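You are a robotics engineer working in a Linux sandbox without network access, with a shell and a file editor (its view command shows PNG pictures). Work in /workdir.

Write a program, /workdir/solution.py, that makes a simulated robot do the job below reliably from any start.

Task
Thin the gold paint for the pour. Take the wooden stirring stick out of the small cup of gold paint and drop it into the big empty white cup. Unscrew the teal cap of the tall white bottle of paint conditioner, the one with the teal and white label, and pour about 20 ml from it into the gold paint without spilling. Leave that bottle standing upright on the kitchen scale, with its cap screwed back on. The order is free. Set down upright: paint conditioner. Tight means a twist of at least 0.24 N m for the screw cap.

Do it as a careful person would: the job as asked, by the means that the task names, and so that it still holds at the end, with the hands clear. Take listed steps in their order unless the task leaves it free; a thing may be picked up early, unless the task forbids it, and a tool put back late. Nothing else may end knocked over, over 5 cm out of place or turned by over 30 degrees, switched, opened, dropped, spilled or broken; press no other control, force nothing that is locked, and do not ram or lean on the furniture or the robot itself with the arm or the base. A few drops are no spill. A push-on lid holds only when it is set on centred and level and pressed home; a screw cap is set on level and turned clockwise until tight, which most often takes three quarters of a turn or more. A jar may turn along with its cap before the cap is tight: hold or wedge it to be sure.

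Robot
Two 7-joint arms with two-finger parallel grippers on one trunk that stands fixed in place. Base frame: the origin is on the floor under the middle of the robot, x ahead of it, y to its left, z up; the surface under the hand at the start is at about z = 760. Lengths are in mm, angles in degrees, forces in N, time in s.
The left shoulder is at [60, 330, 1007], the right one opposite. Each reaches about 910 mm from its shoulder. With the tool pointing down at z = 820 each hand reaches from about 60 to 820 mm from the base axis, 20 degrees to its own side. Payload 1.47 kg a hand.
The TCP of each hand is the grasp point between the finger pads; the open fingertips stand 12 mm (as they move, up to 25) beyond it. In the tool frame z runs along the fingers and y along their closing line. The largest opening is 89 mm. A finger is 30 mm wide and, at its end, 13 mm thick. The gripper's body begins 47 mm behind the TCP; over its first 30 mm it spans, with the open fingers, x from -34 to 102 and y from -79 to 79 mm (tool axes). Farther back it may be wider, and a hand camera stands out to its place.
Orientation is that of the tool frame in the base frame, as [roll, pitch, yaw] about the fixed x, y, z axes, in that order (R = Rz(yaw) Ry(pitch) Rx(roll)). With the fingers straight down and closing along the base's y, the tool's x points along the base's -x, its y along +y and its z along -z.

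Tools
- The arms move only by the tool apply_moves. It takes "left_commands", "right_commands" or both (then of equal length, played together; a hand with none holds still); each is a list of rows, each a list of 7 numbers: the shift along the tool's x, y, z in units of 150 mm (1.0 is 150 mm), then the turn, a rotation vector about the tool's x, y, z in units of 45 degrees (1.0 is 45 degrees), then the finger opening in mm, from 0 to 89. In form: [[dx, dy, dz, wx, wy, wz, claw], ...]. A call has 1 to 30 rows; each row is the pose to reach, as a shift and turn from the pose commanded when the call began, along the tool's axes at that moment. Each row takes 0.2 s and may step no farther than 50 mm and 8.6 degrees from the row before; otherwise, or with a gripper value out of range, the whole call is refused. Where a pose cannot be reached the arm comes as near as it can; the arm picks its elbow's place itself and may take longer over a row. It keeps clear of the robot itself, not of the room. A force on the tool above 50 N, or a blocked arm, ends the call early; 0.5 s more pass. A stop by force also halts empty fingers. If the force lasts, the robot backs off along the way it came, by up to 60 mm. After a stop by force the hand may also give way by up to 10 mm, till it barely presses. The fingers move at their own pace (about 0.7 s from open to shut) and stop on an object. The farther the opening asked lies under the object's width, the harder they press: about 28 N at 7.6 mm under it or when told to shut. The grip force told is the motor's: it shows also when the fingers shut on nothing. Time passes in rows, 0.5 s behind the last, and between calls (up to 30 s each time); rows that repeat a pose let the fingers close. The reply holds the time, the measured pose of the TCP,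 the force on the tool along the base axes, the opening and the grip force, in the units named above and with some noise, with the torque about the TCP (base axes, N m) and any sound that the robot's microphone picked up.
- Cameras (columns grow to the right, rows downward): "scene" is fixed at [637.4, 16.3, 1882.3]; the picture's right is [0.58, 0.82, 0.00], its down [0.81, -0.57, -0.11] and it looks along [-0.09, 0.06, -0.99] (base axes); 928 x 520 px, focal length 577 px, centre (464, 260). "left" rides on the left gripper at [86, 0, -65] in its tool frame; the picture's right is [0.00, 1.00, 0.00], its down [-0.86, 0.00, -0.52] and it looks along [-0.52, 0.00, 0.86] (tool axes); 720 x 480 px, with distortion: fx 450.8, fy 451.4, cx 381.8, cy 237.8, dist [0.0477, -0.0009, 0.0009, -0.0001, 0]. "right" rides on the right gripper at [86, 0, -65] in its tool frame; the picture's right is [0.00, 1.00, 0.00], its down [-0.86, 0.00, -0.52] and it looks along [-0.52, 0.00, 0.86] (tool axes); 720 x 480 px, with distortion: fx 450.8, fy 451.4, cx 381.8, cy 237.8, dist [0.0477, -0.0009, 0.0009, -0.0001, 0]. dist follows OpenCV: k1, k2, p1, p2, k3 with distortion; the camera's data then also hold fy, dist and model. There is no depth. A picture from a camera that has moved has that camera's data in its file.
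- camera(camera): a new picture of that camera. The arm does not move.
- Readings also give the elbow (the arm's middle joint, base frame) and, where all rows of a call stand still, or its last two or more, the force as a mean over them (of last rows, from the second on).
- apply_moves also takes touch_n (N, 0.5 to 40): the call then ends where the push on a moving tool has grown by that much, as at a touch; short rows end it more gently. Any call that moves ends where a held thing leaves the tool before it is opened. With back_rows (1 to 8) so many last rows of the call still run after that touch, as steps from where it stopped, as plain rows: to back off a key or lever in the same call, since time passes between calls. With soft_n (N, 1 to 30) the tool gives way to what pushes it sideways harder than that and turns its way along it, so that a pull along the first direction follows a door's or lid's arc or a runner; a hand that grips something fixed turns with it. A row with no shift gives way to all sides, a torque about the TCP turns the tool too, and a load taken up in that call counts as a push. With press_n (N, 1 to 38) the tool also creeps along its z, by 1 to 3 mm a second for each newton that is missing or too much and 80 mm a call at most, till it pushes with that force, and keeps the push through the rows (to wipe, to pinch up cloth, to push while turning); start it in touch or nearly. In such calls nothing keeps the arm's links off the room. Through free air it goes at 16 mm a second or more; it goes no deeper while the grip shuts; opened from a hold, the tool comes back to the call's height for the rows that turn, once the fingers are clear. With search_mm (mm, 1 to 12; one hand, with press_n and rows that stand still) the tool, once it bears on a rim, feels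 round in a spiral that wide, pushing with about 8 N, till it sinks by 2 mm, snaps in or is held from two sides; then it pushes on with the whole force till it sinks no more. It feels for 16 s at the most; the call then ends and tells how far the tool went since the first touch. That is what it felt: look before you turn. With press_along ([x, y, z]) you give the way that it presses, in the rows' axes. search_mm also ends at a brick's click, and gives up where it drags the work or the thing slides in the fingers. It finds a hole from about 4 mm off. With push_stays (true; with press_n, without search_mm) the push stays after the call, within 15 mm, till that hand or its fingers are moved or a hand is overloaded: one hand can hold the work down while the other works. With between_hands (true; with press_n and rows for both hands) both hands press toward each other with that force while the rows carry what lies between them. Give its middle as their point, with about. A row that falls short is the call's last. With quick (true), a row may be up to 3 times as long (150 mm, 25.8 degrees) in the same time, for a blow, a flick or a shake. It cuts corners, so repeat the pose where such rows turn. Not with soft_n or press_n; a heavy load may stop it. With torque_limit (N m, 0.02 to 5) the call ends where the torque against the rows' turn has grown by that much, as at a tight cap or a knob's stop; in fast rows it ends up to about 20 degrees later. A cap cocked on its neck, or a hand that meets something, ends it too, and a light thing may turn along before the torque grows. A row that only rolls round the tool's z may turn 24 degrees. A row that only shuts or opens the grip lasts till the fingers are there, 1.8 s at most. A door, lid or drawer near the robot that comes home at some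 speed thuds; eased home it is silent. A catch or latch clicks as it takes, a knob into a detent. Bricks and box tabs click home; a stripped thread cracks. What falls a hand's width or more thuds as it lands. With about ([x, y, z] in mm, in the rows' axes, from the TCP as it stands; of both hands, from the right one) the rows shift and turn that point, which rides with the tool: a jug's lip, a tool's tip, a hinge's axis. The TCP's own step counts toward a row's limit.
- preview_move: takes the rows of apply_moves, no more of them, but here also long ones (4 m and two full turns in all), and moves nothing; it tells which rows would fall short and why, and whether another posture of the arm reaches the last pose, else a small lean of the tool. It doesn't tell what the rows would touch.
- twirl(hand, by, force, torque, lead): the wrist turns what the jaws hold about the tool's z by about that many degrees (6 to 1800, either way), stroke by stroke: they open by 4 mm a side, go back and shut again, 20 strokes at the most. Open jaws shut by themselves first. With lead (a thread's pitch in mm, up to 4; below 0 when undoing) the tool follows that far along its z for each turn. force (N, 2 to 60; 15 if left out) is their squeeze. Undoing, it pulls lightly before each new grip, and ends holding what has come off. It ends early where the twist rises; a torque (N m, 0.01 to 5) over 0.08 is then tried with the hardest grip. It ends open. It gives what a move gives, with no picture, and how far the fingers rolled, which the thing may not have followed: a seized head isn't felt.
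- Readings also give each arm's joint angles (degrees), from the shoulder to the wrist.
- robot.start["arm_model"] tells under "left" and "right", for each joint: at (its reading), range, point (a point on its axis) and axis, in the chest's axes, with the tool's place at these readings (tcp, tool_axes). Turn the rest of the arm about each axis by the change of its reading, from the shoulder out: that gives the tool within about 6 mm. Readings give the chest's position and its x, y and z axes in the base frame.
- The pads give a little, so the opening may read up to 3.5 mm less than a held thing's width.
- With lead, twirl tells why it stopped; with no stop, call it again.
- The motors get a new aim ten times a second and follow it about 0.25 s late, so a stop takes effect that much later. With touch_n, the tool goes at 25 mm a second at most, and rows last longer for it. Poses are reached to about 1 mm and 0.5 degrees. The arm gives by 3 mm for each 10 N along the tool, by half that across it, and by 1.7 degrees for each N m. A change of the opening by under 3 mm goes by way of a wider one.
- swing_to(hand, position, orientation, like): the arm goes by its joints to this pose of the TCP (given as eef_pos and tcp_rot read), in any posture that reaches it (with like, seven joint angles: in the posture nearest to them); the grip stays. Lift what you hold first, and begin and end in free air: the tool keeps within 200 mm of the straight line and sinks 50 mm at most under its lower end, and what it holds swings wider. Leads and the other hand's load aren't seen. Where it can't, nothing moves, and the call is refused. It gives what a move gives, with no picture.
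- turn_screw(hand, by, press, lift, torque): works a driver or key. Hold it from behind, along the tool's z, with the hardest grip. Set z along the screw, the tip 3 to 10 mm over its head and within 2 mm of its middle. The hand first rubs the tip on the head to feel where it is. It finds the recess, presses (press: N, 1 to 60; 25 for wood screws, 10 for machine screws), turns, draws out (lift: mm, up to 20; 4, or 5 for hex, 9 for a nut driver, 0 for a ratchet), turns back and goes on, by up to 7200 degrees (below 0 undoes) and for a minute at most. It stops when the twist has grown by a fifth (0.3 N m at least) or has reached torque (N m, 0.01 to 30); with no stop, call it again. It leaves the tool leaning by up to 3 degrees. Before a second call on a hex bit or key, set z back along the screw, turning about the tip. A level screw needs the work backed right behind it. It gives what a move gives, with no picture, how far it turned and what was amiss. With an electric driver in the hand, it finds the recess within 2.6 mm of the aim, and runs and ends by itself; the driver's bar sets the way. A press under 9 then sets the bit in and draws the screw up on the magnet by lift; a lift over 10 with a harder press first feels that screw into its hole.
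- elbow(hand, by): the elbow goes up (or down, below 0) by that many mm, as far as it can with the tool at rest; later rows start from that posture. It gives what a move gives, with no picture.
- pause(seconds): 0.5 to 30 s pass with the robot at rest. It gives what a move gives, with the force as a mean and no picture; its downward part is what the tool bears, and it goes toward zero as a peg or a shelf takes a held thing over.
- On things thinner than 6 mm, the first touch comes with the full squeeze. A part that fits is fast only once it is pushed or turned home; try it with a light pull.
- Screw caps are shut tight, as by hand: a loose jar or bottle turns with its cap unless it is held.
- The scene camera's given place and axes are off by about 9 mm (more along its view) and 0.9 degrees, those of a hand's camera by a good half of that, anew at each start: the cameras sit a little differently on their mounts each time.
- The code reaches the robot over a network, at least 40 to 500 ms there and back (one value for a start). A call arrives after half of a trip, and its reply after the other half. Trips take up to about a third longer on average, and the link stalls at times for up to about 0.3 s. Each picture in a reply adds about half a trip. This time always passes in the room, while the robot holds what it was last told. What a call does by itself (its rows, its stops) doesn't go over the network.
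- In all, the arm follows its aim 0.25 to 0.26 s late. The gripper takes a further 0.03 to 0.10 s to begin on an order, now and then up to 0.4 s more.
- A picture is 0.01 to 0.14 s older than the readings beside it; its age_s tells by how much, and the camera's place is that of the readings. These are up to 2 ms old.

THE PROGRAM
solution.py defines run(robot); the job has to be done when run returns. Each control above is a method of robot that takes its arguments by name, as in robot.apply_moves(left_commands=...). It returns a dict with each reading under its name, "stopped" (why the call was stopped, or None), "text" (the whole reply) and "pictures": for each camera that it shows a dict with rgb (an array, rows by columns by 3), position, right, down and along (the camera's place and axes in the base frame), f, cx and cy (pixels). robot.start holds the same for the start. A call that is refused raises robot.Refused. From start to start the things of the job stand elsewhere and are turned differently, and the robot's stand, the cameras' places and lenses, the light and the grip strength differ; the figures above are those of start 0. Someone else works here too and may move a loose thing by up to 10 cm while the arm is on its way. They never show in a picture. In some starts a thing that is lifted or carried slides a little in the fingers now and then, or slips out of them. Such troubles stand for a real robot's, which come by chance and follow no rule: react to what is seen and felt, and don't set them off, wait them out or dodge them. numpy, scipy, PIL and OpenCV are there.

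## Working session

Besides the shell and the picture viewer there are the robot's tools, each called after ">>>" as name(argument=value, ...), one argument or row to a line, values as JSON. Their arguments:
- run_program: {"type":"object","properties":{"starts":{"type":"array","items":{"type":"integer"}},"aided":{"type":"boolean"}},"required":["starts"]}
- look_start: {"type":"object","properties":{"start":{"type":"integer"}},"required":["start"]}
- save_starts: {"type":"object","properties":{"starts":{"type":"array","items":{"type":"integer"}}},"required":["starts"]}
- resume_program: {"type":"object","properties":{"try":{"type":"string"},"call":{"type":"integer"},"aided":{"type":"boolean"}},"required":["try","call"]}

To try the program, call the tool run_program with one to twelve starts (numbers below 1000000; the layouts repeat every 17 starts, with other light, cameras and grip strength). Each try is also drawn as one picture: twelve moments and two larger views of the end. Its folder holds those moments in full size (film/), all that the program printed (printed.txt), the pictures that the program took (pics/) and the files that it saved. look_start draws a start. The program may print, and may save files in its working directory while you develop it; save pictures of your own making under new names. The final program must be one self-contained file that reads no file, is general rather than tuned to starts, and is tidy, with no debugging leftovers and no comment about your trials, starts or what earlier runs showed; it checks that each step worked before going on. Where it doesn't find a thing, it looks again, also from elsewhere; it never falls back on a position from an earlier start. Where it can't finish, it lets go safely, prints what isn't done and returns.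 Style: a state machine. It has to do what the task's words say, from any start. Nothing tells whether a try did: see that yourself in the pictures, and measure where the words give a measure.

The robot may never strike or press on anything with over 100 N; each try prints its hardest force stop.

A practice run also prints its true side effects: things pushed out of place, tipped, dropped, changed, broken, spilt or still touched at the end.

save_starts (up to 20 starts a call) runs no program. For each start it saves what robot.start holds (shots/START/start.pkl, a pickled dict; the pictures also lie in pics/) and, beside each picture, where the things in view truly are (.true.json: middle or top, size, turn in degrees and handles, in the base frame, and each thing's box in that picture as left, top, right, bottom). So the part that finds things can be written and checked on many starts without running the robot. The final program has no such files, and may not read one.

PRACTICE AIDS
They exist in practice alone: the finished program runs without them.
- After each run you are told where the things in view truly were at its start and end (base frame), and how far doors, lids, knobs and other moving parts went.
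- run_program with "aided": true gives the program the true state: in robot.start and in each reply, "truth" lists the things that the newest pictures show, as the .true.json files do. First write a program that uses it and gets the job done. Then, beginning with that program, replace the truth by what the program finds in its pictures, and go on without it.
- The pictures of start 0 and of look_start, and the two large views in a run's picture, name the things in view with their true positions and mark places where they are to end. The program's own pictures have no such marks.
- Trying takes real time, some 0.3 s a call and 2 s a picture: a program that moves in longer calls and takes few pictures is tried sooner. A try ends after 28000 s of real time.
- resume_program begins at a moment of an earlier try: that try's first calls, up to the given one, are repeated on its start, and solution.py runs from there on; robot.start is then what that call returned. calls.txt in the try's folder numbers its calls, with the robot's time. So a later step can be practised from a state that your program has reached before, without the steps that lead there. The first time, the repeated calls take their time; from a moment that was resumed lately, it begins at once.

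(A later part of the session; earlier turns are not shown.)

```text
== calibrate 0.0
mount right [0.227, -4.022, -11.585, -0.287, 0.524, -0.151]
mount left [-1.69, 2.801, 1.066, -0.669, 0.3, 0.175]
== take_stick 33.3
gold [875.  -18.1 858. ] level 832.0 stick (array([ 834.6,  -46.2,  902. , -144.8,   56.4,   48.1]), 0.49976070265157885)
== drop_stick 66.9
big cup [ 628. -466.  878.]
== take_bottle 91.1
bottle [414.8 272.9 760. ] [  0.    3.2 137.2]
bottle [414.9 272.6 760. ] [-0.4 -0.1 71.6]
== set_on_scale 127.6
set down [538.3 -82.4 905.9] 85.4
== unscrew 149.4
cap [ 537.6  -81.2 1000. ] 1003.5463899014454
hold [ 0.4 -0.7  0.5]
   >> 190.1 fingers rolled: -370.0
   >> 190.1 stopped: it has come off its thread and is still held
== put_cap_down 190.1
cap down [ 529.6 -241.2  784.7]
== weigh 209.6
grams 624
grams 624
poured 0.0
== carry_to_paint 221.6
hold [ 0.6 -1.1  0.5]
spout [874.5 -18.8 858. ] -23.17666872636565
== pour 251.1
aim [874.5 -18.8 858. ] [-100.9    4.9   -2. ] 0.98390305
dose t 259.8 tilt 79.00 is 78.70 V -2.7 q 0.16 w 0.00 [-100.9    4.9   -2. ] 0.87
dose t 262.4 tilt 79.70 is 79.90 V 1.2 q 0.18 w 0.00 [-100.9    4.9   -2. ] 0.89
dose t 264.1 tilt 80.40 is 80.60 V 1.2 q 0.18 w 0.00 [-100.9    4.9   -2. ] 0.89
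dose t 265.8 tilt 81.10 is 80.80 V 1.2 q 0.19 w 0.00 [-100.9    4.9   -2. ] 0.91
dose t 267.5 tilt 81.80 is 81.80 V 1.2 q 0.19 w 0.00 [-100.9    4.9   -2. ] 0.92
dose t 269.4 tilt 82.50 is 82.60 V 1.2 q 0.20 w 0.00 [-100.9    4.9   -2. ] 0.93
dose t 271.4 tilt 83.20 is 83.40 V 1.5 q 0.22 w 0.00 [-100.9    4.9   -2. ] 0.87
dose t 273.2 tilt 83.90 is 83.60 V 2.7 q 0.20 w 2.46 [-100.9    4.9   -2. ] 0.87
dose t 275.0 tilt 84.30 is 84.30 V 7.5 q 0.23 w 1.39 [-100.9    4.9   -2. ] 0.84
dose t 276.9 tilt 84.55 is 84.50 V 15.4 q 0.26 w 4.07 [-100.9    4.9   -2. ] 0.83
== stand_up 276.9
after V 21.1
== set_on_scale 287.7
set down [539.1 -80.4 907.3] 84.9
== weigh 313.9
grams 602
grams 602
poured 22.0
== take_cap 318.7
cap [ 530.2 -241.6  778. ] 780.2994039633386
== screw_on 339.1
hold [ 0.1 -0.2 -0.6]
mouth [538.5 -79.9 997. ] 0.94020593 held (array([-0. ,  1.1,  6.5, -0.7]), 0.7526419379810512) [-0.4 -0.   7.5] [538.8 -79.6 906.6]
touched True [0.1 0.3 0.5]
== tighten 361.0
   >> 399.5 fingers rolled: 358.0
   >> 399.5 stopped: the twist at the wrist rose to the torque asked for
cap [ 538.5  -80.1 1000. ] 1003.0866883325918
tight True 1003.0866883325918 1003.4702539572249
== clear_hands 404.9
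Done, with 22 ml poured.

start 29: the program ran to its end; ended at 393 s after 226 calls; force stops 0; side effects: none; picture: runs/012_start29/film.png
truly, at the start (base frame, mm): gold stirring stick middle [860.0, 22.0, 852.0], turned -145.0 degrees; big cup middle [484.0, -251.0, 819.0], turned -134.0 degrees; paint conditioner bottle middle [545.0, 171.0, 869.0], turned 127.0 degrees; gold paint cup middle [874.0, 32.0, 829.0], turned -90.0 degrees; kitchen scale pan top [538.0, -30.0, 778.0], turned -90.0 degrees; screw cap middle [545.0, 171.0, 973.0], turned 127.0 degrees; kitchen scale tare button middle [434.0, -85.0, 779.0], slid to -0.0 (shut 0.0, open 2.0); kitchen scale middle [520.0, -30.0, 769.0], turned -90.0 degrees
truly, at the end (base frame, mm): gold stirring stick middle [502.0, -246.0, 818.0], turned 14.0 degrees; big cup middle [484.0, -251.0, 819.0], turned -134.0 degrees; paint conditioner bottle middle [539.0, -30.0, 887.0], turned 153.0 degrees; gold paint cup middle [875.0, 32.0, 829.0], turned -90.0 degrees; screw cap middle [539.0, -30.0, 991.0], turned 154.0 degrees; kitchen scale tare button middle [434.0, -85.0, 779.0], slid to -0.0 (shut 0.0, open 2.0); kitchen scale middle [520.0, -30.0, 769.0], turned -90.0 degrees; screw cap middle [833.0, -364.0, 893.0], turned -162.0 degrees; black paint cup middle [730.0, -425.0, 789.0], turned -90.0 degrees
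truly, parts that move: kitchen scale tare button slides from 0 (shut) to 2 (open) mm: -0 at the start, -0 to -0 on the way, -0 at the end; gold paint flip lid turns from 0 (shut) to 150 (open) degrees: -0 at the start, -0 to -0 on the way, -0 at the end; hair dryer switch slides from 0 (shut) to 20 (open) mm: -0 at the start, -0 to -0 on the way, -0 at the end
e [544.3 172.3 760. ] [  0.5   8.2 139.7]
bottle [544.4 171.3 760. ] [ 0.1 -2.1 71.3]
== set_on_scale 110.5
set down [538.9 -31.2 906.3] 85.3
== unscrew 126.8
cap [ 539.6  -30.2 1000. ] 1002.2833030253151
hold [ 0.7 -1.2 -0.5]
   >> 184.2 fingers rolled: -510.0
   >> 184.2 stopped: it has come off its thread and is still held
== put_cap_down 184.2
cap down [ 648.7 -189.5  784.7]
== weigh 201.6
grams 624
grams 624
poured 0.0
== carry_to_paint 213.1
hold [ 1.  -1.6 -0.4]
spout [875.9  32.1 858. ] -24.055228194655587
== pour 240.6
aim [875.9  32.1 858. ] [-92.7   4.2  -0.9] 0.9882721
dose t 248.0 tilt 79.00 is 78.80 V 0.4 q 0.23 w 0.00 [-92.7   4.2  -0.9] 0.98
dose t 249.5 tilt 79.70 is 79.70 V 0.4 q 0.22 w 0.00 [-92.7   4.2  -0.9] 0.98
dose t 250.9 tilt 80.40 is 80.70 V 0.4 q 0.23 w 0.00 [-92.7   4.2  -0.9] 0.97
dose t 252.4 tilt 81.10 is 80.70 V 0.4 q 0.23 w 0.00 [-92.7   4.2  -0.9] 0.98
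dose t 254.0 tilt 81.80 is 82.10 V 0.4 q 0.23 w 0.00 [-92.7   4.2  -0.9] 0.98
dose t 255.4 tilt 82.50 is 82.70 V 0.4 q 0.23 w 0.00 [-92.7   4.2  -0.9] 0.98
dose t 256.8 tilt 83.20 is 82.70 V 0.0 q 0.23 w 0.00 [-92.7   4.2  -0.9] 0.97
dose t 258.4 tilt 83.90 is 84.10 V -1.5 q 0.20 w 1.43 [-92.7   4.2  -0.9] 0.8
dose t 259.8 tilt 84.45 is 84.70 V 3.1 q 0.22 w 3.93 [-92.7   4.2  -0.9] 0.74
dose t 261.2 tilt 84.35 is 84.20 V 8.3 q 0.26 w 0.37 [-92.7   4.2  -0.9] 0.79
dose t 262.6 tilt 84.60 is 84.40 V 11.6 q 0.25 w 0.56 [-92.7   4.2  -0.9] 0.8
dose t 264.1 tilt 84.85 is 84.80 V 14.1 q 0.26 w 3.08 [-92.7   4.2  -0.9] 0.69
dose t 265.5 tilt 84.75 is 85.00 V 21.0 q 0.26 w 3.08 [-92.7   4.2  -0.9] 0.78
== stand_up 265.5
after V 23.2
== set_on_scale 275.5
set down [539.5 -31.3 911.4] 85.0
== weigh 299.8
grams 599
grams 599
poured 25.0
== take_cap 303.9
cap [ 649.7 -190.1  778. ] 779.422565631825
== screw_on 320.2
hold [ 0.1 -0.1 -5.6]
mouth [540.7 -30.4 997. ] 0.9581131 held (array([-0.5,  1.1,  4.7,  0.8]), 0.6847336264762247) [-0.2 -0.   8.7] [539.3 -30.  906.3]
touched True [-0.3 -0.3 11.8]
   >> 347.3 the right tool went since the first touch: [0.3, 2.2, -10.3]
   >> 347.3 stopped in row 4 (right hand): it sank and bears again, or is held from two sides; the commanded pose is now the measured one
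felt in [0.5 1.9 1.3]
== tighten 347.3
   >> 375.7 fingers rolled: 322.0
   >> 375.7 stopped: the twist at the wrist rose to the torque asked for
cap [ 540.4  -30.  1000. ] 1002.4677104015091
tight True 1002.4677104015091 1002.2695394728223
== clear_hands 382.3
Done, with 25 ml poured.

start 32: the program ran to its end; ended at 343 s after 222 calls; force stops 0; side effects: none; picture: runs/012_start32/film.png
truly, at the start (base frame, mm): gold stirring stick middle [860.0, 72.0, 852.0], turned -145.0 degrees; big cup middle [502.0, -198.0, 819.0], turned 81.0 degrees; paint conditioner bottle middle [403.0, 189.0, 869.0], turned 26.0 degrees; gold paint cup middle [874.0, 82.0, 829.0], turned -90.0 degrees; kitchen scale pan top [538.0, 20.0, 778.0], turned -90.0 degrees; screw cap middle [403.0, 189.0, 973.0], turned 26.0 degrees; kitchen scale tare button middle [434.0, -35.0, 779.0], slid to -0.0 (shut 0.0, open 2.0); kitchen scale middle [520.0, 20.0, 769.0], turned -90.0 degrees
truly, at the end (base frame, mm): gold stirring stick middle [483.0, -205.0, 818.0], turned -166.0 degrees; big cup middle [502.0, -198.0, 819.0], turned 81.0 degrees; paint conditioner bottle middle [540.0, 19.0, 887.0], turned 59.0 degrees; gold paint cup middle [874.0, 82.0, 829.0], turned -90.0 degrees; screw cap middle [540.0, 19.0, 991.0], turned -117.0 degrees; kitchen scale tare button middle [434.0, -35.0, 779.0], slid to -0.0 (shut 0.0, open 2.0); kitchen scale middle [520.0, 20.0, 769.0], turned -90.0 degrees; screw cap middle [833.0, -314.0, 893.0], turned -162.0 degrees; black paint cup middle [730.0, -375.0, 789.0], turned -90.0 degrees
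truly, parts that move: kitchen scale tare button slides from 0 (shut) to 2 (open) mm: -0 at the start, -0 to -0 on the way, -0 at the end; gold paint flip lid turns from 0 (shut) to 150 (open) degrees: -0 at the start, -0 to -0 on the way, -0 at the end; hair dryer switch slides from 0 (shut) to 20 (open) mm: -0 at the start, -0 to -0 on the way, -0 at the end
8.1   18.8 1000. ] 1002.2926322333863
hold [ 0.8 -1.2  0.3]
   >> 149.1 fingers rolled: -370.0
   >> 149.1 stopped: it has come off its thread and is still held
== put_cap_down 149.1
cap down [ 647.7 -139.6  784.6]
== weigh 165.9
grams 624
grams 624
poured 0.0
== carry_to_paint 176.5
hold [ 0.8 -1.1  0.3]
spout [873.5  81.1 858. ] -23.01724125944085
== pour 201.0
aim [873.5  81.1 858. ] [-97.3   1.7  -0.7] 0.9902088
dose t 207.5 tilt 79.00 is 79.00 V -1.1 q 0.28 w 0.00 [-97.3   1.7  -0.7] 0.98
dose t 208.5 tilt 79.70 is 79.60 V -1.1 q 0.28 w 0.00 [-97.3   1.7  -0.7] 0.98
dose t 209.5 tilt 80.40 is 80.20 V -1.1 q 0.28 w 0.00 [-97.3   1.7  -0.7] 0.98
dose t 210.6 tilt 81.10 is 81.30 V -1.1 q 0.28 w 0.00 [-97.3   1.7  -0.7] 0.98
dose t 212.4 tilt 81.80 is 81.70 V -1.1 q 0.28 w 0.00 [-97.3   1.7  -0.7] 0.98
dose t 213.4 tilt 82.50 is 82.80 V -1.1 q 0.28 w 0.00 [-97.3   1.7  -0.7] 0.93
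dose t 214.5 tilt 83.20 is 82.80 V -1.9 q 0.21 w 0.89 [-97.3   1.7  -0.7] 0.89
dose t 215.5 tilt 83.75 is 84.00 V -1.5 q 0.21 w 2.83 [-97.3   1.7  -0.7] 0.82
dose t 216.5 tilt 83.85 is 83.90 V 0.8 q 0.24 w 3.19 [-97.3   1.7  -0.7] 0.77
dose t 217.5 tilt 83.75 is 83.90 V 2.3 q 0.24 w 0.88 [-97.3   1.7  -0.7] 0.77
dose t 218.6 tilt 84.00 is 83.70 V 4.7 q 0.25 w 1.62 [-97.3   1.7  -0.7] 0.84
dose t 219.6 tilt 84.10 is 84.20 V 5.5 q 0.27 w 2.39 [-97.3   1.7  -0.7] 0.73
dose t 220.6 tilt 84.20 is 84.40 V 7.5 q 0.25 w 3.12 [-97.3   1.7  -0.7] 0.72
dose t 221.7 tilt 84.10 is 83.90 V 10.3 q 0.27 w 0.00 [-97.3   1.7  -0.7] 0.79
dose t 222.7 tilt 84.35 is 84.20 V 11.6 q 0.26 w 0.29 [-97.3   1.7  -0.7] 0.81
dose t 223.8 tilt 84.60 is 84.70 V 12.8 q 0.28 w 1.42 [-97.3   1.7  -0.7] 0.75
dose t 224.8 tilt 84.85 is 84.90 V 14.5 q 0.25 w 1.93 [-97.3   1.7  -0.7] 0.76
dose t 226.6 tilt 84.95 is 85.10 V 21.5 q 0.27 w 3.44 [-97.3   1.7  -0.7] 0.76
== stand_up 226.6
after V 23.3
== set_on_scale 236.7
set down [539.5  19.4 905.7] 84.7
== weigh 259.0
grams 598
grams 598
poured 26.0
== take_cap 262.6
cap [ 645.8 -138.5  778. ] 778.5280991668734
== screw_on 279.0
hold [ 0.1 -0.2  0.8]
mouth [539.1  18.1 997. ] 0.9308833 held (array([-0.1,  0. ,  7.1, -0.6]), 0.9158004655653247) [-0.   0.   7.2] [539.   19.7 905.3]
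touched True [ 0.3 -0.   0.4]
== tighten 292.4
   >> 329.7 fingers rolled: 358.0
   >> 329.7 stopped: the twist at the wrist rose to the torque asked for
cap [ 539.1   18.  1000. ] 1001.6865768577348
tight True 1001.6865768577348 1002.1023512909719
== clear_hands 333.8
Not done: 20 ml poured.

start 33: the program ran to its end; ended at 373 s after 237 calls; force stops 0; side effects: none; picture: runs/012_start33/film.png
truly, at the start (base frame, mm): gold stirring stick middle [810.0, 22.0, 852.0], turned -145.0 degrees; big cup middle [480.0, -220.0, 819.0], turned -17.0 degrees; paint conditioner bottle middle [386.0, 250.0, 869.0], turned -62.0 degrees; gold paint cup middle [824.0, 32.0, 829.0], turned -90.0 degrees; kitchen scale pan top [488.0, -30.0, 778.0], turned -90.0 degrees; screw cap middle [386.0, 250.0, 973.0], turned -62.0 degrees; kitchen scale tare button middle [384.0, -85.0, 779.0], slid to -0.0 (shut 0.0, open 2.0); kitchen scale middle [470.0, -30.0, 769.0], turned -90.0 degrees
truly, at the end (base frame, mm): gold stirring stick middle [473.0, -205.0, 818.0], turned 109.0 degrees; big cup middle [480.0, -220.0, 819.0], turned -17.0 degrees; paint conditioner bottle middle [486.0, -30.0, 887.0], turned -47.0 degrees; gold paint cup middle [824.0, 32.0, 829.0], turned -90.0 degrees; screw cap middle [486.0, -30.0, 991.0], turned -45.0 degrees; kitchen scale tare button middle [384.0, -85.0, 779.0], slid to -0.0 (shut 0.0, open 2.0); kitchen scale middle [470.0, -30.0, 769.0], turned -90.0 degrees
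truly, parts that move: kitchen scale tare button slides from 0 (shut) to 2 (open) mm: -0 at the start, -0 to -0 on the way, -0 at the end; gold paint flip lid turns from 0 (shut) to 150 (open) degrees: -0 at the start, -0 to -0 on the way, -0 at the end; hair dryer switch slides from 0 (shut) to 20 (open) mm: -0 at the start, -0 to -0 on the way, -0 at the end
0.9]
== set_on_scale 102.4
set down [488.7 -29.7 905. ] 82.9
== unscrew 119.6
cap [ 489.5  -33.  1000. ] 1001.6850274597459
hold [ 2.1 -4.   0.8]
   >> 176.0 fingers rolled: -510.0
   >> 176.0 stopped: it has come off its thread and is still held
== put_cap_down 176.0
cap down [ 356.7 -369.3  784.6]
== weigh 192.4
grams 624
grams 624
poured 0.0
== carry_to_paint 201.6
hold [ 0.5 -1.   0.1]
spout [824.2  30.2 858. ] -33.419321487531064
== pour 225.7
aim [824.2  30.2 858. ] [-99.3   2.7  -0.4] 0.987296
dose t 232.8 tilt 79.00 is 79.00 V -0.6 q 0.27 w 0.00 [-99.3   2.7  -0.4] 0.96
dose t 233.8 tilt 79.70 is 79.90 V -0.6 q 0.27 w 0.00 [-99.3   2.7  -0.4] 0.97
dose t 234.8 tilt 80.40 is 80.40 V -0.6 q 0.27 w 0.00 [-99.3   2.7  -0.4] 0.97
dose t 235.8 tilt 81.10 is 81.00 V -0.6 q 0.27 w 0.00 [-99.3   2.7  -0.4] 0.97
dose t 236.8 tilt 81.80 is 82.00 V -1.0 q 0.25 w 0.00 [-99.3   2.7  -0.4] 0.97
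dose t 237.8 tilt 82.50 is 82.50 V 1.3 q 0.21 w 0.00 [-99.3   2.7  -0.4] 0.95
dose t 238.8 tilt 83.20 is 83.00 V -1.7 q 0.17 w 0.17 [-99.3   2.7  -0.4] 0.9
dose t 239.8 tilt 83.90 is 84.10 V -1.7 q 0.17 w 2.63 [-99.3   2.7  -0.4] 0.79
dose t 240.8 tilt 84.30 is 84.10 V 2.5 q 0.24 w 1.84 [-99.3   2.7  -0.4] 0.76
dose t 241.8 tilt 84.40 is 84.70 V 4.9 q 0.23 w 2.73 [-99.3   2.7  -0.4] 0.77
dose t 242.8 tilt 84.50 is 84.20 V 9.3 q 0.26 w 0.00 [-99.3   2.7  -0.4] 0.77
dose t 243.7 tilt 84.75 is 84.80 V 11.7 q 0.23 w 3.22 [-99.3   2.7  -0.4] 0.69
dose t 244.8 tilt 84.65 is 84.80 V 13.8 q 0.26 w 1.99 [-99.3   2.7  -0.4] 0.72
dose t 245.8 tilt 84.75 is 84.90 V 18.1 q 0.26 w 2.50 [-99.3   2.7  -0.4] 0.75
== stand_up 245.8
after V 21.2
== set_on_scale 254.5
set down [486.4 -30.5 905.9] 82.5
== weigh 278.1
grams 602
grams 602
poured 22.0
== take_cap 281.5
cap [ 360.7 -368.5  778. ] 779.4017944777922
== screw_on 299.7
hold [ 0.2 -0.4  0.1]
mouth [485.2 -30.7 997. ] 0.9711062 held (array([1.2, 1.2, 4.8, 3.3]), 1.7383001934264766) [ 0.3 -0.   7.3] [486.4 -30.2 906. ]
touched True [ 0.1 -0.7 10.8]
   >> 323.3 the right tool went since the first touch: [0.0, 0.5, -10.6]
   >> 323.3 stopped in row 4 (right hand): it sank and bears again, or is held from two sides; the commanded pose is now the measured one
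felt in [0.1 0.8 0.1]
== tighten 323.3
   >> 360.1 fingers rolled: 358.0
   >> 360.1 stopped: the twist at the wrist rose to the torque asked for
cap [ 485.2  -30.8 1000. ] 1001.9937926006389
tight True 1001.9937926006389 1001.7125530586424
== clear_hands 364.2
Done, with 22 ml poured.
```

```bash
cd /workdir/dev; wc -l src/*.py; cat mk.py; cat dbg.py; cat src/a_head.py
```

```text
   77 src/a_head.py
  462 src/b_vision.py
  249 src/c_arm.py
  582 src/d_job.py
 1370 total
import glob,sys
src=''.join(open(f).read() for f in sorted(glob.glob('/workdir/dev/src/*.py')))
dev=src+open('/workdir/dev/dbg.py').read()
open('/workdir/dev/sol.py','w').write(dev)
final=''.join(l for l in src.splitlines(True) if '#DBG' not in l)
if __name__=='__main__':
    out=final if sys.argv[1]=='final' else dev
    compile(out,'solution.py','exec'); open('/workdir/solution.py','w').write(out); print(len(out.splitlines()),'lines')

# ---- development only
import time as _time
_T0=_time.time()
np.set_printoptions(precision=1,suppress=True,linewidth=200)
def log(*a): print(*a,flush=True)
def log_reply(arm,control,r):
    h=arm.hand
    with open('moves.txt','a') as f: f.write('%6.1f %5.0f %s %s %s %s F%s op %.1f %.0f q%s\n'%(r['time_s'],_time.time()-_T0,h[0],getattr(control,'__name__','?'),r[h+'_eef_pos'],r[h+'_tcp_rot'],r[h+'_force'],r[h+'_opening'],r[h+'_grip_force'],np.round(r[h+'_joint angles']).astype(int).tolist()))
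    for l in r['text'].split('\n'):
        if l.strip() and not any(k in l for k in('_eef_pos','_tcp_rot','t_force','_ft_torque','_opening','_grip_force','_joint angles','_elbow','chest ','time_s','joints allow','mean force','changed by as much','strokes:')): print('   >> %.1f'%r['time_s'],l[:200])
"""Thin the gold paint: stick into the big cup, 20 ml of conditioner, bottle capped on the scale.

Lengths are in mm and angles in degrees, in the robot's base frame unless said otherwise.
"""
import warnings
from collections import Counter

import cv2
import numpy as np
from scipy.optimize import least_squares, minimize
from scipy.spatial.transform import Rotation

# The work place and the things in it.
TABLE = 760.0
TABLE_MIDDLE, TABLE_HALF = np.array([640.0, 0.0]), np.array([380.0, 660.0])
PAN = TABLE + 18
BIG_RIM, BIG_RADIUS = TABLE + 118, 44.0
CANVAS = TABLE + 40
GOLD_RIM, GOLD_RADIUS = CANVAS + 58, 26.0
STICK_LENGTH = 114.0
BOTTLE_RADIUS = 43.0
MOUTH_HEIGHT, MOUTH_RADIUS = 219.0, 13.0
CAP_TOP, CAP_RADIUS, CAP_HEIGHT = 222.0, 17.5, 18.0
THREAD_PITCH = 4.0

UP = np.array([0.0, 0.0, 1.0])


# ---------------------------------------------------------------- geometry

def unit(vector):
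    return np.asarray(vector, float) / np.linalg.norm(vector)


def turn(axis, angle):
    return Rotation.from_rotvec(unit(axis) * angle, degrees=True).as_matrix()


def frame(z, x):
    """The axes with this z and with x as near as can be to the given one."""
    z = unit(z)
    x = unit(x - z * np.dot(x, z))
    return np.column_stack([x, np.cross(z, x), z])


def heading(azimuth, dip=0.0):
    """The direction with this azimuth that points dip degrees below the level."""
    azimuth, dip = np.radians([azimuth, dip])
    return np.array([np.cos(azimuth) * np.cos(dip), np.sin(azimuth) * np.cos(dip), -np.sin(dip)])


def bearing(vector):
    return np.degrees(np.arctan2(vector[1], vector[0]))


def angle_between(a, b):
    return np.degrees(np.arctan2(np.linalg.norm(np.cross(a, b)), np.dot(a, b)))


def at_height(point, z):
    return np.array([point[0], point[1], z], float)


def apart(a, b):
    """The level distance of two points."""
    return float(np.hypot(a[0] - b[0], a[1] - b[1]))


def circle(count, axes=np.eye(3)):
    angles = np.arange(count) * 2 * np.pi / count
    return np.outer(np.cos(angles), axes[:, 0]) + np.outer(np.sin(angles), axes[:, 1])


def pointing(azimuth, dip):
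    """Tool axes with the fingers along a heading, closing level, the camera on top."""
    return frame(heading(azimuth, dip), heading(azimuth, dip - 90))
```

```bash
cd /workdir/dev; cat src/b_vision.py
```

```text
# ---------------------------------------------------------------- pictures

class View:
    """One white-balanced picture with the geometry of the camera that took it."""

    def __init__(self, picture, mount=np.zeros(6)):
        rgb = np.asarray(picture["rgb"], np.float32)
        pixels = rgb[::4, ::4].reshape(-1, 3)
        pale = pixels[(pixels.min(1) > 0.7 * pixels.max(1)) & (pixels.sum(1) >= np.median(pixels.sum(1)))]
        white = np.median(pale, axis=0) if len(pale) else np.full(3, 190.0)
        self.rgb = rgb * (190 / np.maximum(white, 1)).astype(np.float32)
        self.grey = self.rgb.mean(2)
        self.focal = np.array([picture["f"], picture.get("fy", picture["f"])], float)
        self.centre = np.array([picture["cx"], picture["cy"]], float)
        self.dist = np.array(picture.get("dist", np.zeros(5)), float)
        self.given = (np.array(picture["position"], float),
                      np.column_stack([picture["right"], picture["down"], picture["along"]]))
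        self.remount(mount)

    def remount(self, mount):
        """Correct the camera's given pose by a shift and a turn in its own axes."""
        origin, axes = self.given
        self.origin = origin + axes @ mount[:3]
        self.axes = axes @ Rotation.from_rotvec(mount[3:], degrees=True).as_matrix()

    def project(self, points):
        local = (np.asarray(points, float) - self.origin) @ self.axes
        depth = np.maximum(local[..., 2], 1.0)
        x, y = np.clip(local[..., 0] / depth, -3, 3), np.clip(local[..., 1] / depth, -3, 3)
        k1, k2, p1, p2, k3 = self.dist
        r2 = x * x + y * y
        gain = 1 + r2 * (k1 + r2 * (k2 + r2 * k3))
        bent = np.stack([x * gain + 2 * p1 * x * y + p2 * (r2 + 2 * x * x),
                         y * gain + p1 * (r2 + 2 * y * y) + 2 * p2 * x * y], -1)
        return bent * self.focal + self.centre

    def rays(self, pixels):
        flat = (np.asarray(pixels, float).reshape(-1, 1, 2) - self.centre) / self.focal
        flat = cv2.undistortPoints(flat, np.eye(3), self.dist).reshape(-1, 2)
        rays = np.column_stack([flat, np.ones(len(flat))]) @ self.axes.T
        return rays.reshape(np.shape(pixels)[:-1] + (3,))

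    def on_level(self, pixels, z):
        rays = self.rays(pixels)
        return self.origin + rays * ((z - self.origin[2]) / rays[..., 2:])

    def pixel_size(self, point):
        return float(np.linalg.norm(point - self.origin) / self.focal[0])

    def sample(self, points, image=None):
        """The picture's values at a grid of points in space; zero outside the picture."""
        at = self.project(points).astype(np.float32)
        return cv2.remap(self.grey if image is None else image, at[..., 0], at[..., 1], cv2.INTER_LINEAR)


def level_grid(near, reach, z, step):
    """Points on a level plane, x along the rows: round a point, or else over the whole table."""
    middle, half = (TABLE_MIDDLE, TABLE_HALF) if near is None else (near, (reach, reach))
    x, y = np.meshgrid(middle[0] + np.arange(-half[0], half[0] + step, step),
                       middle[1] + np.arange(-half[1], half[1] + step, step), indexing="ij")
    return np.stack([x, y, np.full_like(x, z)], -1)


def within(point, near, reach):
    if near is None:
        return bool(np.all(np.abs(point[:2] - TABLE_MIDDLE) < TABLE_HALF))
    return apart(point, near) < reach


def mount_error(views):
    """How a hand camera really sits, from the marks on the table in several of its views."""
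    sift = cv2.SIFT_create(2500, contrastThreshold=0.012)
    marks = []
    for view in views:
        view.remount(np.zeros(6))
        points, looks = sift.detectAndCompute(np.clip(view.grey, 0, 255).astype(np.uint8), None)
        if len(points) > 20:
            marks.append((view, np.array([point.pt for point in points]), looks))
    pairs = []
    for k, (one, spots, looks) in enumerate(marks):
        for other, other_spots, other_looks in marks[:k]:
            same = np.array([(a.queryIdx, a.trainIdx) for a, b in cv2.BFMatcher().knnMatch(looks, other_looks, k=2)
                             if a.distance < 0.8 * b.distance], int).reshape(-1, 2)
            if len(same):
                a, b = spots[same[:, 0]], other_spots[same[:, 1]]
                close = np.linalg.norm(one.on_level(a, TABLE) - other.on_level(b, TABLE), axis=1) < 40
                if close.any():
                    pairs.append((one, a[close], other, b[close]))
    if len(pairs) < 3:
        return None

    def misses(mount):
        for view in views:
            view.remount(mount)
        gaps = [(one.on_level(a, TABLE) - other.on_level(b, TABLE))[:, :2].ravel() for one, a, other, b in pairs]
        return np.concatenate(gaps + [mount / [10, 10, 10, 1, 1, 1]])

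    mount = np.zeros(6)
    for scale in (4.0, 1.5, 0.6):
        mount = least_squares(misses, mount, loss="cauchy", f_scale=scale, x_scale=[1, 1, 1, 0.1, 0.1, 0.1]).x
    agreeing = np.linalg.norm(misses(mount).reshape(-1, 2), axis=1) < 1.2
    return mount if agreeing.sum() > 80 else None


# ---------------------------------------------------------------- finding things

OUTLINE = circle(36)[:, :2].T


def teal(view, glare=False):
    """Teal pixels; with glare, also the paler ones that a shiny cap shows from close by."""
    red, green, blue = cv2.split(cv2.GaussianBlur(view.rgb, (0, 0), 1.5 if glare else 0.7))
    strong = (red < (0.87 if glare else 0.74) * green) & (green - red > 8)
    if glare:
        strong |= (green - red > 7) & (blue - red > 11) & (green < 120)
    return strong & (green < 160) & (blue > 0.88 * green) & (blue < 1.35 * green)


def gold(view):
    red, green, blue = cv2.split(cv2.GaussianBlur(view.rgb, (0, 0), 0.7))
    return (blue < 0.62 * red) & (red - blue > 22) & (green > 0.62 * red) & (green < 0.97 * red)


def blobs(mask, least):
    """Each patch of a mask as (middle, how far it reaches in each outline direction, area)."""
    for contour in cv2.findContours(mask.astype(np.uint8), cv2.RETR_EXTERNAL, cv2.CHAIN_APPROX_SIMPLE)[0]:
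        area = cv2.contourArea(contour)
        if area >= least:
            points = contour[:, 0].astype(float)
            yield (points.min(0) + points.max(0)) / 2, (points @ OUTLINE).max(0) + 0.4, area


def fit_outline(patches, shape, guess, prior=lambda numbers: []):
    """Fit the convex outline of shape(numbers) to (view, extent) patches: the numbers, the miss in pixels."""
    def misses(numbers):
        points, blur = shape(numbers[:-1]), numbers[-1]
        gaps = [(view.project(points) @ OUTLINE).max(0) - extent - blur for view, extent in patches]
        return np.concatenate(gaps + [prior(numbers), [blur - 0.5]])

    numbers = np.append(guess, 0.5)
    for loss in ("soft_l1", "cauchy"):
        numbers = least_squares(misses, numbers, loss=loss, max_nfev=40).x
    return numbers[:-1], float(np.percentile(np.abs(misses(numbers)), 75) + 0.25 * abs(numbers[-1] - 0.5))


def find_round(view, mask, shape, z, near, reach, slack):
    """The place at height z where a shape best fills a patch of the mask, or None."""
    best, best_miss = None, slack
    radius = np.ptp(shape[:, 0]) / 2
    for middle, extent, area in blobs(mask, 25):
        guess = view.on_level(middle, z + shape[:, 2].mean())
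        size = radius / view.pixel_size(guess)
        if not within(guess, near, reach) or not 0.45 < area / (np.pi * size ** 2) < 3:
            continue
        place, miss = fit_outline([(view, extent)], lambda xy: shape + at_height(xy, z), guess[:2])
        if miss / (size + 8) < best_miss:
            best, best_miss = at_height(place, z), miss / (size + 8)
    find_round.miss = best_miss  #DBG
    return best


def cap_shape(axes=np.eye(3)):
    """The cap's two edges, about the middle of its top."""
    edge = circle(48, axes) * CAP_RADIUS
    return np.vstack([edge, edge - axes[:, 2] * CAP_HEIGHT])


def find_cap(view, near=None, reach=150, top=TABLE + CAP_TOP):
    for glare in (False, True):
        place = find_round(view, teal(view, glare), cap_shape(), top, near, reach, 0.06)
        if place is not None:
            return place
    return None


def cap_height(view, top):
    """The height of the top of a cap that is seen from close by."""
    extent = min(blobs(teal(view, glare=True), 25), key=lambda patch: np.linalg.norm(patch[0] - view.project(top)))[1]
    return fit_outline([(view, extent)], lambda place: cap_shape() + place, top)[0][2]


def find_gold_cup(view, near=None, reach=150):
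    """The middle of the rim of the small cup that is gold inside."""
    mask = cv2.morphologyEx(gold(view).astype(np.uint8), cv2.MORPH_CLOSE, np.ones((3, 3), np.uint8))
    return find_round(view, mask, circle(48) * (GOLD_RADIUS - 1.5), GOLD_RIM, near, reach, 0.09)


def find_big_cup(view, near=None, reach=150):
    """The middle of the big cup's rim: a light ring with a darker inside."""
    step = 2.0
    grid = level_grid(near, reach + BIG_RADIUS + 10, BIG_RIM, step)
    blur = max(0.5, 1.0 / view.pixel_size(grid.mean((0, 1))))
    plan = view.sample(grid, cv2.GaussianBlur(view.grey, (0, 0), blur))
    margin = int((BIG_RADIUS + 10) / step)

    def shifted(offset):
        shift = np.float32([[1, 0, -offset[1] / step], [0, 1, -offset[0] / step]])
        return cv2.warpAffine(plan, shift, plan.shape[::-1])[margin:-margin, margin:-margin]

    score = 0
    for way in circle(40):
        rim, inside, deep, outside = (shifted(way * (BIG_RADIUS + d)) for d in (0, -5.5, -14, 6))
        score = score + (np.tanh((rim - inside) / 6) + 0.5 * np.tanh((rim - deep) / 14)
                         + 0.5 * np.tanh((rim - outside) / 6)) * (deep > 25) / 80
    best = np.unravel_index(np.argmax(score), score.shape)
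    find_big_cup.score = score  #DBG
    return grid[margin:-margin, margin:-margin][best] if score[best] > 0.64 else None


def scale_pattern(x, y):
    """How light the scale is at these places from its display's middle; x leads to the pan."""
    edge = np.hypot(np.maximum(np.abs(x - 86) - 94, 0), np.maximum(np.abs(y) - 69, 0)) - 16
    shade = np.where(edge < 0, 1.0, 0.8 + 0.013 * np.minimum(edge, 12))
    shade[(np.abs(x) < 12) & (np.abs(y) < 30)] = 0.66
    shade[np.hypot(x, y + 55) < 9] = 0.35
    return shade.astype(np.float32)


def likeness(a, b):
    a, b = a - a.mean(), b - b.mean()
    return float((a * b).sum() / np.sqrt((a * a).sum() * (b * b).sum() + 1e-6))


def on_scale(scale, x, y):
    """Points on the scale's top; a scale is (x and y of its display, azimuth towards its pan)."""
    return (at_height(scale, PAN) + np.multiply.outer(x, heading(scale[2]))
            + np.multiply.outer(y, heading(scale[2] + 90)))


def fit_display(view, scale):
    """Refine a scale's place by its display and button; None if they aren't there."""
    x, y = np.meshgrid(np.arange(-19, 19.1, 0.5), np.arange(-72, 37.1, 0.5), indexing="ij")
    sharp = max(1.0, view.pixel_size(at_height(scale, PAN)))
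    inked = (np.abs(x) < 11) & (np.abs(y) < 26) | (np.hypot(x, y + 55) < 6)
    for blur in (3.0, sharp):
        pattern = cv2.GaussianBlur(scale_pattern(x, y), (0, 0), blur / 0.5)

        def unlike(place):
            seen = cv2.GaussianBlur(view.sample(on_scale(place, x, y)), (0, 0), blur / 0.6)
            keep = ~inked if blur < 1.5 else np.ones_like(inked)
            return -likeness(seen[keep], pattern[keep])

        start = scale + np.vstack([np.zeros(3), blur * np.eye(3)])
        fit = minimize(unlike, scale, method="Nelder-Mead", options={"initial_simplex": start, "xatol": 0.05, "fatol": 1})
        scale = fit.x
    fit_display.score = -fit.fun  #DBG
    return scale if fit.fun < -0.7 else None


def find_scale(view, near=None, reach=150):
    step, half = 2.5, 28
    grid = level_grid(near, reach + half * step, PAN, step)
    plan = view.sample(grid, cv2.GaussianBlur(view.grey, (0, 0), max(0.5, 1.2 / view.pixel_size(grid.mean((0, 1))))))
    plan[::2, ::2] += 4  # blank parts of the plan would match anything
    x, y = np.meshgrid(*[np.arange(-half, half + 1) * step] * 2, indexing="ij")
    matches = []
    for azimuth in range(-180, 180, 10):
        cos, sin = heading(azimuth)[:2]
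        pattern = cv2.GaussianBlur(scale_pattern(x * cos + y * sin + 20, y * cos - x * sin - 15), (0, 0), 0.8)
        score = cv2.matchTemplate(plan, pattern, cv2.TM_CCOEFF_NORMED)
        row, column = np.unravel_index(np.argmax(score), score.shape)
        display = on_scale(np.append(grid[row + half, column + half, :2], azimuth), -20, 15)
        matches.append((score[row, column], np.append(display[:2], azimuth)))
    matches.sort(key=lambda match: -match[0])
    find_scale.m = [m[0] for m in matches[:6]]  #DBG
    for _, guess in matches[:3]:
        scale = fit_display(view, guess)
        if scale is not None:
            return scale
    return None


DIGITS = """
    ...    |     ..    |    ....   |    ...    |       ..  |  ........ |     ...   |  .......  |    ....   |     ..    |
   ++##+.  |   .+##.   |  .+####+. |  .+####+. |     .+#+. | .+######+.|   .+###+  | +########+|  .+####+. |  .+###+.  |
  +##+###. |  .####+   | .+######+ | .#######+ |     +###+ | .###+++++.|  +######+ | +########+| .###++##+.| .###+###. |
 .##+..+#+.| .+#+##+   | +##+..+##.| +##...+##.|    .####. | .##.      | .##+..+#+.|       .##.| +##.  +##.| +##. .+#+.|
 .##.  .##.| .+..##+   | .++   .##.| .+.   .##.|   .+#+##+ | .##.      | +#+.   .. |       +#+ | +##.  .##.|.+#+   .##.|
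 +#+.  .##+|    .##+   |       +##.|       +##.|   +#+.##. | .##.....  | +#+. ..   |      .##. | .##.  +##.|.+#+   .##+|
 +#+   .##+|    .##+   |      .##+.|    ..+##+ |  .#+..##. | .#######. |.+#+++#++. |     .##+  | .+#+++##+ |.+#+.  .##+|
 +#+   .+#+|    .##+   |     .+##. |    +###+  | .+#. .##. | .###++###.|.####+###+ |     +##.  |  .#####+. | +##+..+##+|
 +#+   .+#+|    .##+   |    .###.  |    .+###+ | +#+  .##. | .+..  .##+|.###. .+##.|    .##+   | .+#+.++#+.| .+#######+|
.+#+   .##+|    .##+   |   .##+.   |       +##.|.##....##+.|       .+#+|.+#+   .##.|    +##.   | +#+.  .##+|  .++++.##+|
.+#+.  .##.|    .##+   |  .##+.    |  .    .##+|.#########+|        +#+|.+#+   .##+|    ##+    |.+#+   .+#+|       .##.|
 .##.  .##.|    .+#+   | .##+.     |.+#+   .##+|.++++++###+| .++   .##+| +#+.  .##.|   .##+    |.+#+   .##+| ...   +##.|
 .+#+..+#+ |  ...##+...| +##+......| +##+..+##.|      .##+ | +##+..+##.| .##+..+##.|   +##.    | +##. .+##.| .##+..##+ |
  .#####+. | .+#######+|.+########+| .+######+ |      .+#. | .+######+ |  +######. |   +##.    | .+##++##+.| .+#####+. |
   .++++.  | .++++++++.| +++++++++.|  .+++++.  |       ++. |  ..++++.  |   .++++.  |   .++     |  .+++++.  |  .+++++.  |
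"""


def read_display(view, scale):
    """The grams that the scale shows, if it plainly shows three digits."""
    x, y = np.meshgrid(np.arange(12, -12, -0.25), np.arange(30, -30, -0.25), indexing="ij")
    face = view.sample(on_scale(scale, x, y))
    rows = [row.split("|") for row in DIGITS.strip("\n").split("\n")]
    glyphs = [cv2.resize(np.float32([[-" .+#".index(mark) for mark in row[digit]] for row in rows]), None, fx=4, fy=4)
              for digit in range(10)]
    grams = 0
    for left in (11, 55, 100):
        cell = face[3:75, left:left + 55]
        scores = [cv2.matchTemplate(cell, glyph, cv2.TM_CCOEFF_NORMED).max() for glyph in glyphs]
        read_display.d = getattr(read_display, "d", [])[-2:] + [np.sort(scores)[-2:].round(2).tolist()]  #DBG
        if max(scores) < 0.85:
            return None
        grams = 10 * grams + int(np.argmax(scores))
    return grams


def find_cap_from_below(view, near):
    """The foot of the capped bottle, roughly, from its cap as seen from below its shoulder."""
    places = []
    for middle, extent, area in blobs(teal(view, glare=True), 120):
        if unit(view.rays(middle))[2] > 0.3:
            front = view.on_level(middle, near[2] + CAP_TOP - 11)
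            place = at_height(front + 13 * heading(bearing(front - view.origin)), near[2])
            if apart(place, near) < 150 and 15 < (extent[0] + extent[18]) * view.pixel_size(front) < 42:
                places.append((area, place))
    return max(places, key=lambda place: place[0])[1] if places else None


def find_bottle_sides(view, guess):
    """The foot of the bottle's axis, from its two upright edges, within a few mm of a guess."""
    distance, ahead = apart(guess, view.origin), bearing(guess - view.origin)
    azimuths = ahead + np.arange(-40, 40, 0.05)
    ring = np.column_stack([np.cos(np.radians(azimuths)), np.sin(np.radians(azimuths)), 0 * azimuths])
    heights = np.linspace(view.origin[2] + 0.1 * distance, guess[2] + 135, 60)
    wall = at_height(view.origin, 0) + ring * distance + heights[:, None, None] * UP
    colours = cv2.GaussianBlur(view.sample(wall, view.rgb), (0, 0), sigmaX=2, sigmaY=1)
    change = np.roll(colours, -2, 1) - np.roll(colours, 2, 1)
    edges = np.log1p(np.linalg.norm(change, axis=2) / 2).mean(0)

    def outermost(at, outwards):
        return np.interp(at, azimuths, edges) - 0.7 * np.interp(at + 0.45 * outwards, azimuths, edges)

    way, far = np.meshgrid(ahead + np.arange(-3, 3, 0.025), distance + np.arange(-12, 12, 0.25))
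    half = np.degrees(np.arcsin(np.minimum(BOTTLE_RADIUS / far, 1)))
    one, other = outermost(way - half, -1), outermost(way + half, 1)
    best = np.unravel_index(np.argmax(one + other - ((far - distance) / 12) ** 2), way.shape)
    find_bottle_sides.d = edges, guess, one[best], other[best]  #DBG
    if min(one[best], other[best]) < 0.4:
        return None
    return at_height(view.origin + far[best] * heading(way[best]), guess[2])


def wood(view, around):
    """Bare wood: warmer than the white things round a point, paler than the paint."""
    white = np.median(view.sample(level_grid(around, 70, around[2], 4), view.rgb).reshape(-1, 3), axis=0)
    red, green, blue = cv2.split(cv2.GaussianBlur(view.rgb / np.maximum(white, 1), (0, 0), 0.8))
    mask = (blue < 0.89 * red) & (blue > 0.63 * red) & (green < red) & (green > 0.85 * red) & (red > 0.45)
    size = int(np.clip(3.0 / view.pixel_size(around), 2, 9))
    return cv2.morphologyEx(mask.astype(np.uint8), cv2.MORPH_OPEN,
                            cv2.getStructuringElement(cv2.MORPH_ELLIPSE, (size | 1, size | 1)))


def stick_shape(numbers):
    """The bare part of the stick: its top, the azimuth that it leans to, its slope and its length."""
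    along, across = heading(numbers[3], -numbers[4]), heading(numbers[3] + 90)
    plate = [(0, 0), (0.5, 2), (0.5, -2), (2, 4), (2, -4), (5, 5), (5, -5), (numbers[5], 5), (numbers[5], -5)]
    face = np.array([numbers[:3] - along * down + across * side for down, side in plate])
    return np.vstack([face + np.cross(along, across), face - np.cross(along, across)])


def find_stick(views, cup):
    """The top of the stick that leans in the gold cup, and the direction up along it; or None."""
    patches, leans = [], []
    for view in views:
        near = [(area, extent, view.on_level(middle, cup[2] + 20)) for middle, extent, area in blobs(wood(view, cup), 120)]
        near = [patch for patch in near if apart(patch[2], cup) < 60]
        if not near:
            return None
        _, extent, middle = max(near, key=lambda patch: patch[0])
        patches.append((view, extent))
        leans.append(middle - cup)
    lean = bearing(np.mean(leans, axis=0))

    def rests_on_rim(numbers):
        along = heading(numbers[3], -numbers[4])
        contact = numbers[:3] - along * (numbers[2] - cup[2]) / along[2]
        return [apart(contact, cup) - (GOLD_RADIUS - 2), (numbers[4] - 56) / 4]

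    guess = np.append(cup + 48 * heading(lean) + 41 * UP, [lean, 56, 55])
    numbers, miss = fit_outline(patches, stick_shape, guess, rests_on_rim)
    find_stick.d = numbers, miss  #DBG
    return (numbers[:3], heading(numbers[3], -numbers[4])) if miss < 3 else None


def gold_wall_radius(z):
    return GOLD_RADIUS - 0.5 - 0.13 * (GOLD_RIM - z)


def gold_volume(low, high):
    """The ml between two levels in the gold cup."""
    return np.pi * gold_wall_radius((low + high) / 2) ** 2 * (high - low) / 1000


def far_wall(view, cup):
    """The inside of the gold cup's far wall, unrolled: heights from the top down, and colours."""
    heights = np.arange(GOLD_RIM - 3, CANVAS + 18, -0.25)
    ways = np.array([heading(bearing(cup - view.origin) + side) for side in np.arange(-70, 70.1)])
    wall = at_height(cup, 0) + ways * gold_wall_radius(heights)[:, None, None] + heights[:, None, None] * UP
    return heights, view.sample(wall, view.rgb)


def paint_level(view, cup):
    """The height at which the dark wall ends and the lighter paint begins."""
    heights, colours = far_wall(view, cup)
    light = np.log(cv2.GaussianBlur(colours[..., 0] + colours[..., 1], (0, 0), 2) + 10)
    rise = np.clip(light[10:] - light[:-10], -0.1, 0.3)
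    rise = cv2.GaussianBlur(rise.mean(1), (0, 0), 2).ravel()
    paint_level.d = heights[5:-5], rise  #DBG
    return float(heights[5 + np.argmax(rise)])


def stream_width(view, cup):
    """How many mm of the far wall's top the white stream hides."""
    _, colours = far_wall(view, cup)
    blue = colours[8:28, :, 2]
    wall = np.median(blue, axis=1, keepdims=True)
    cover = np.clip((blue - wall - 12) / 100, 0, 1)
    return float(cover.sum(1).mean() * np.radians(GOLD_RADIUS))


def find_mouth(view, near, axis, spans, least=0.7):
    """The middle of the bottle's open mouth, a dark hole in a light lip, within near +- each of the spans."""
    ring = circle(40, frame(axis, np.cross(axis, view.origin - near)))
    image = cv2.GaussianBlur(view.grey, (0, 0), 0.7)
    for share in (1.0, 0.12, 0.03):
        steps = np.meshgrid(*[np.linspace(-1, 1, count) for count in (31, 31, 7)[:len(spans)]])
        places = near + np.stack(steps, -1).reshape(-1, len(spans)) @ (np.array(spans) * share)
        lip, hole, deep = (view.sample(places[:, None] + ring * (MOUTH_RADIUS + d), image) for d in (0.6, -1.0, -3.0))
        score = (np.tanh((lip - hole) / 25) + np.tanh((lip - deep) / 40)).mean(1) / 2
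        near = places[np.argmax(score)]
    find_mouth.s = score.max()  #DBG
    return near if score.max() > least else None


def find_held_cap(view, position, axes):
    """The cap between the fingers: the middle of its top and its axis, in the tool's axes; or None."""
    def cap_axes(numbers):
        return Rotation.from_rotvec([0, numbers[3], 0], degrees=True).as_matrix() @ frame(-UP, np.array([1.0, 0, 0]))

    def shape(numbers):
        return position + (numbers[:3] + cap_shape(cap_axes(numbers))) @ axes.T

    patches = [patch for patch in blobs(teal(view, glare=True), 4000) if np.linalg.norm(patch[0] - view.project(position)) < 110]
    if not patches:
        return None
    extent = max(patches, key=lambda patch: patch[2])[1]
    numbers, miss = fit_outline([(view, extent)], shape, np.array([0, 0, -3.0, 0]), lambda numbers: [numbers[3] / 4])
    find_held_cap.d = numbers, miss  #DBG
    return (numbers[:3], cap_axes(numbers)[:, 2]) if miss < 5 else None


def holds_stick(view, rim):
    """Whether wood or paint shows inside the big cup."""
    inside = view.sample(rim + circle(240) * np.linspace(1, BIG_RADIUS - 5, 40)[:, None, None], view.rgb)
    red, blue = inside[..., 0], inside[..., 2]
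    warm = (blue < 0.84 * red) & (red - blue > 12)
    holds_stick.d = warm.mean()  #DBG
    return warm.mean() > 0.003
```

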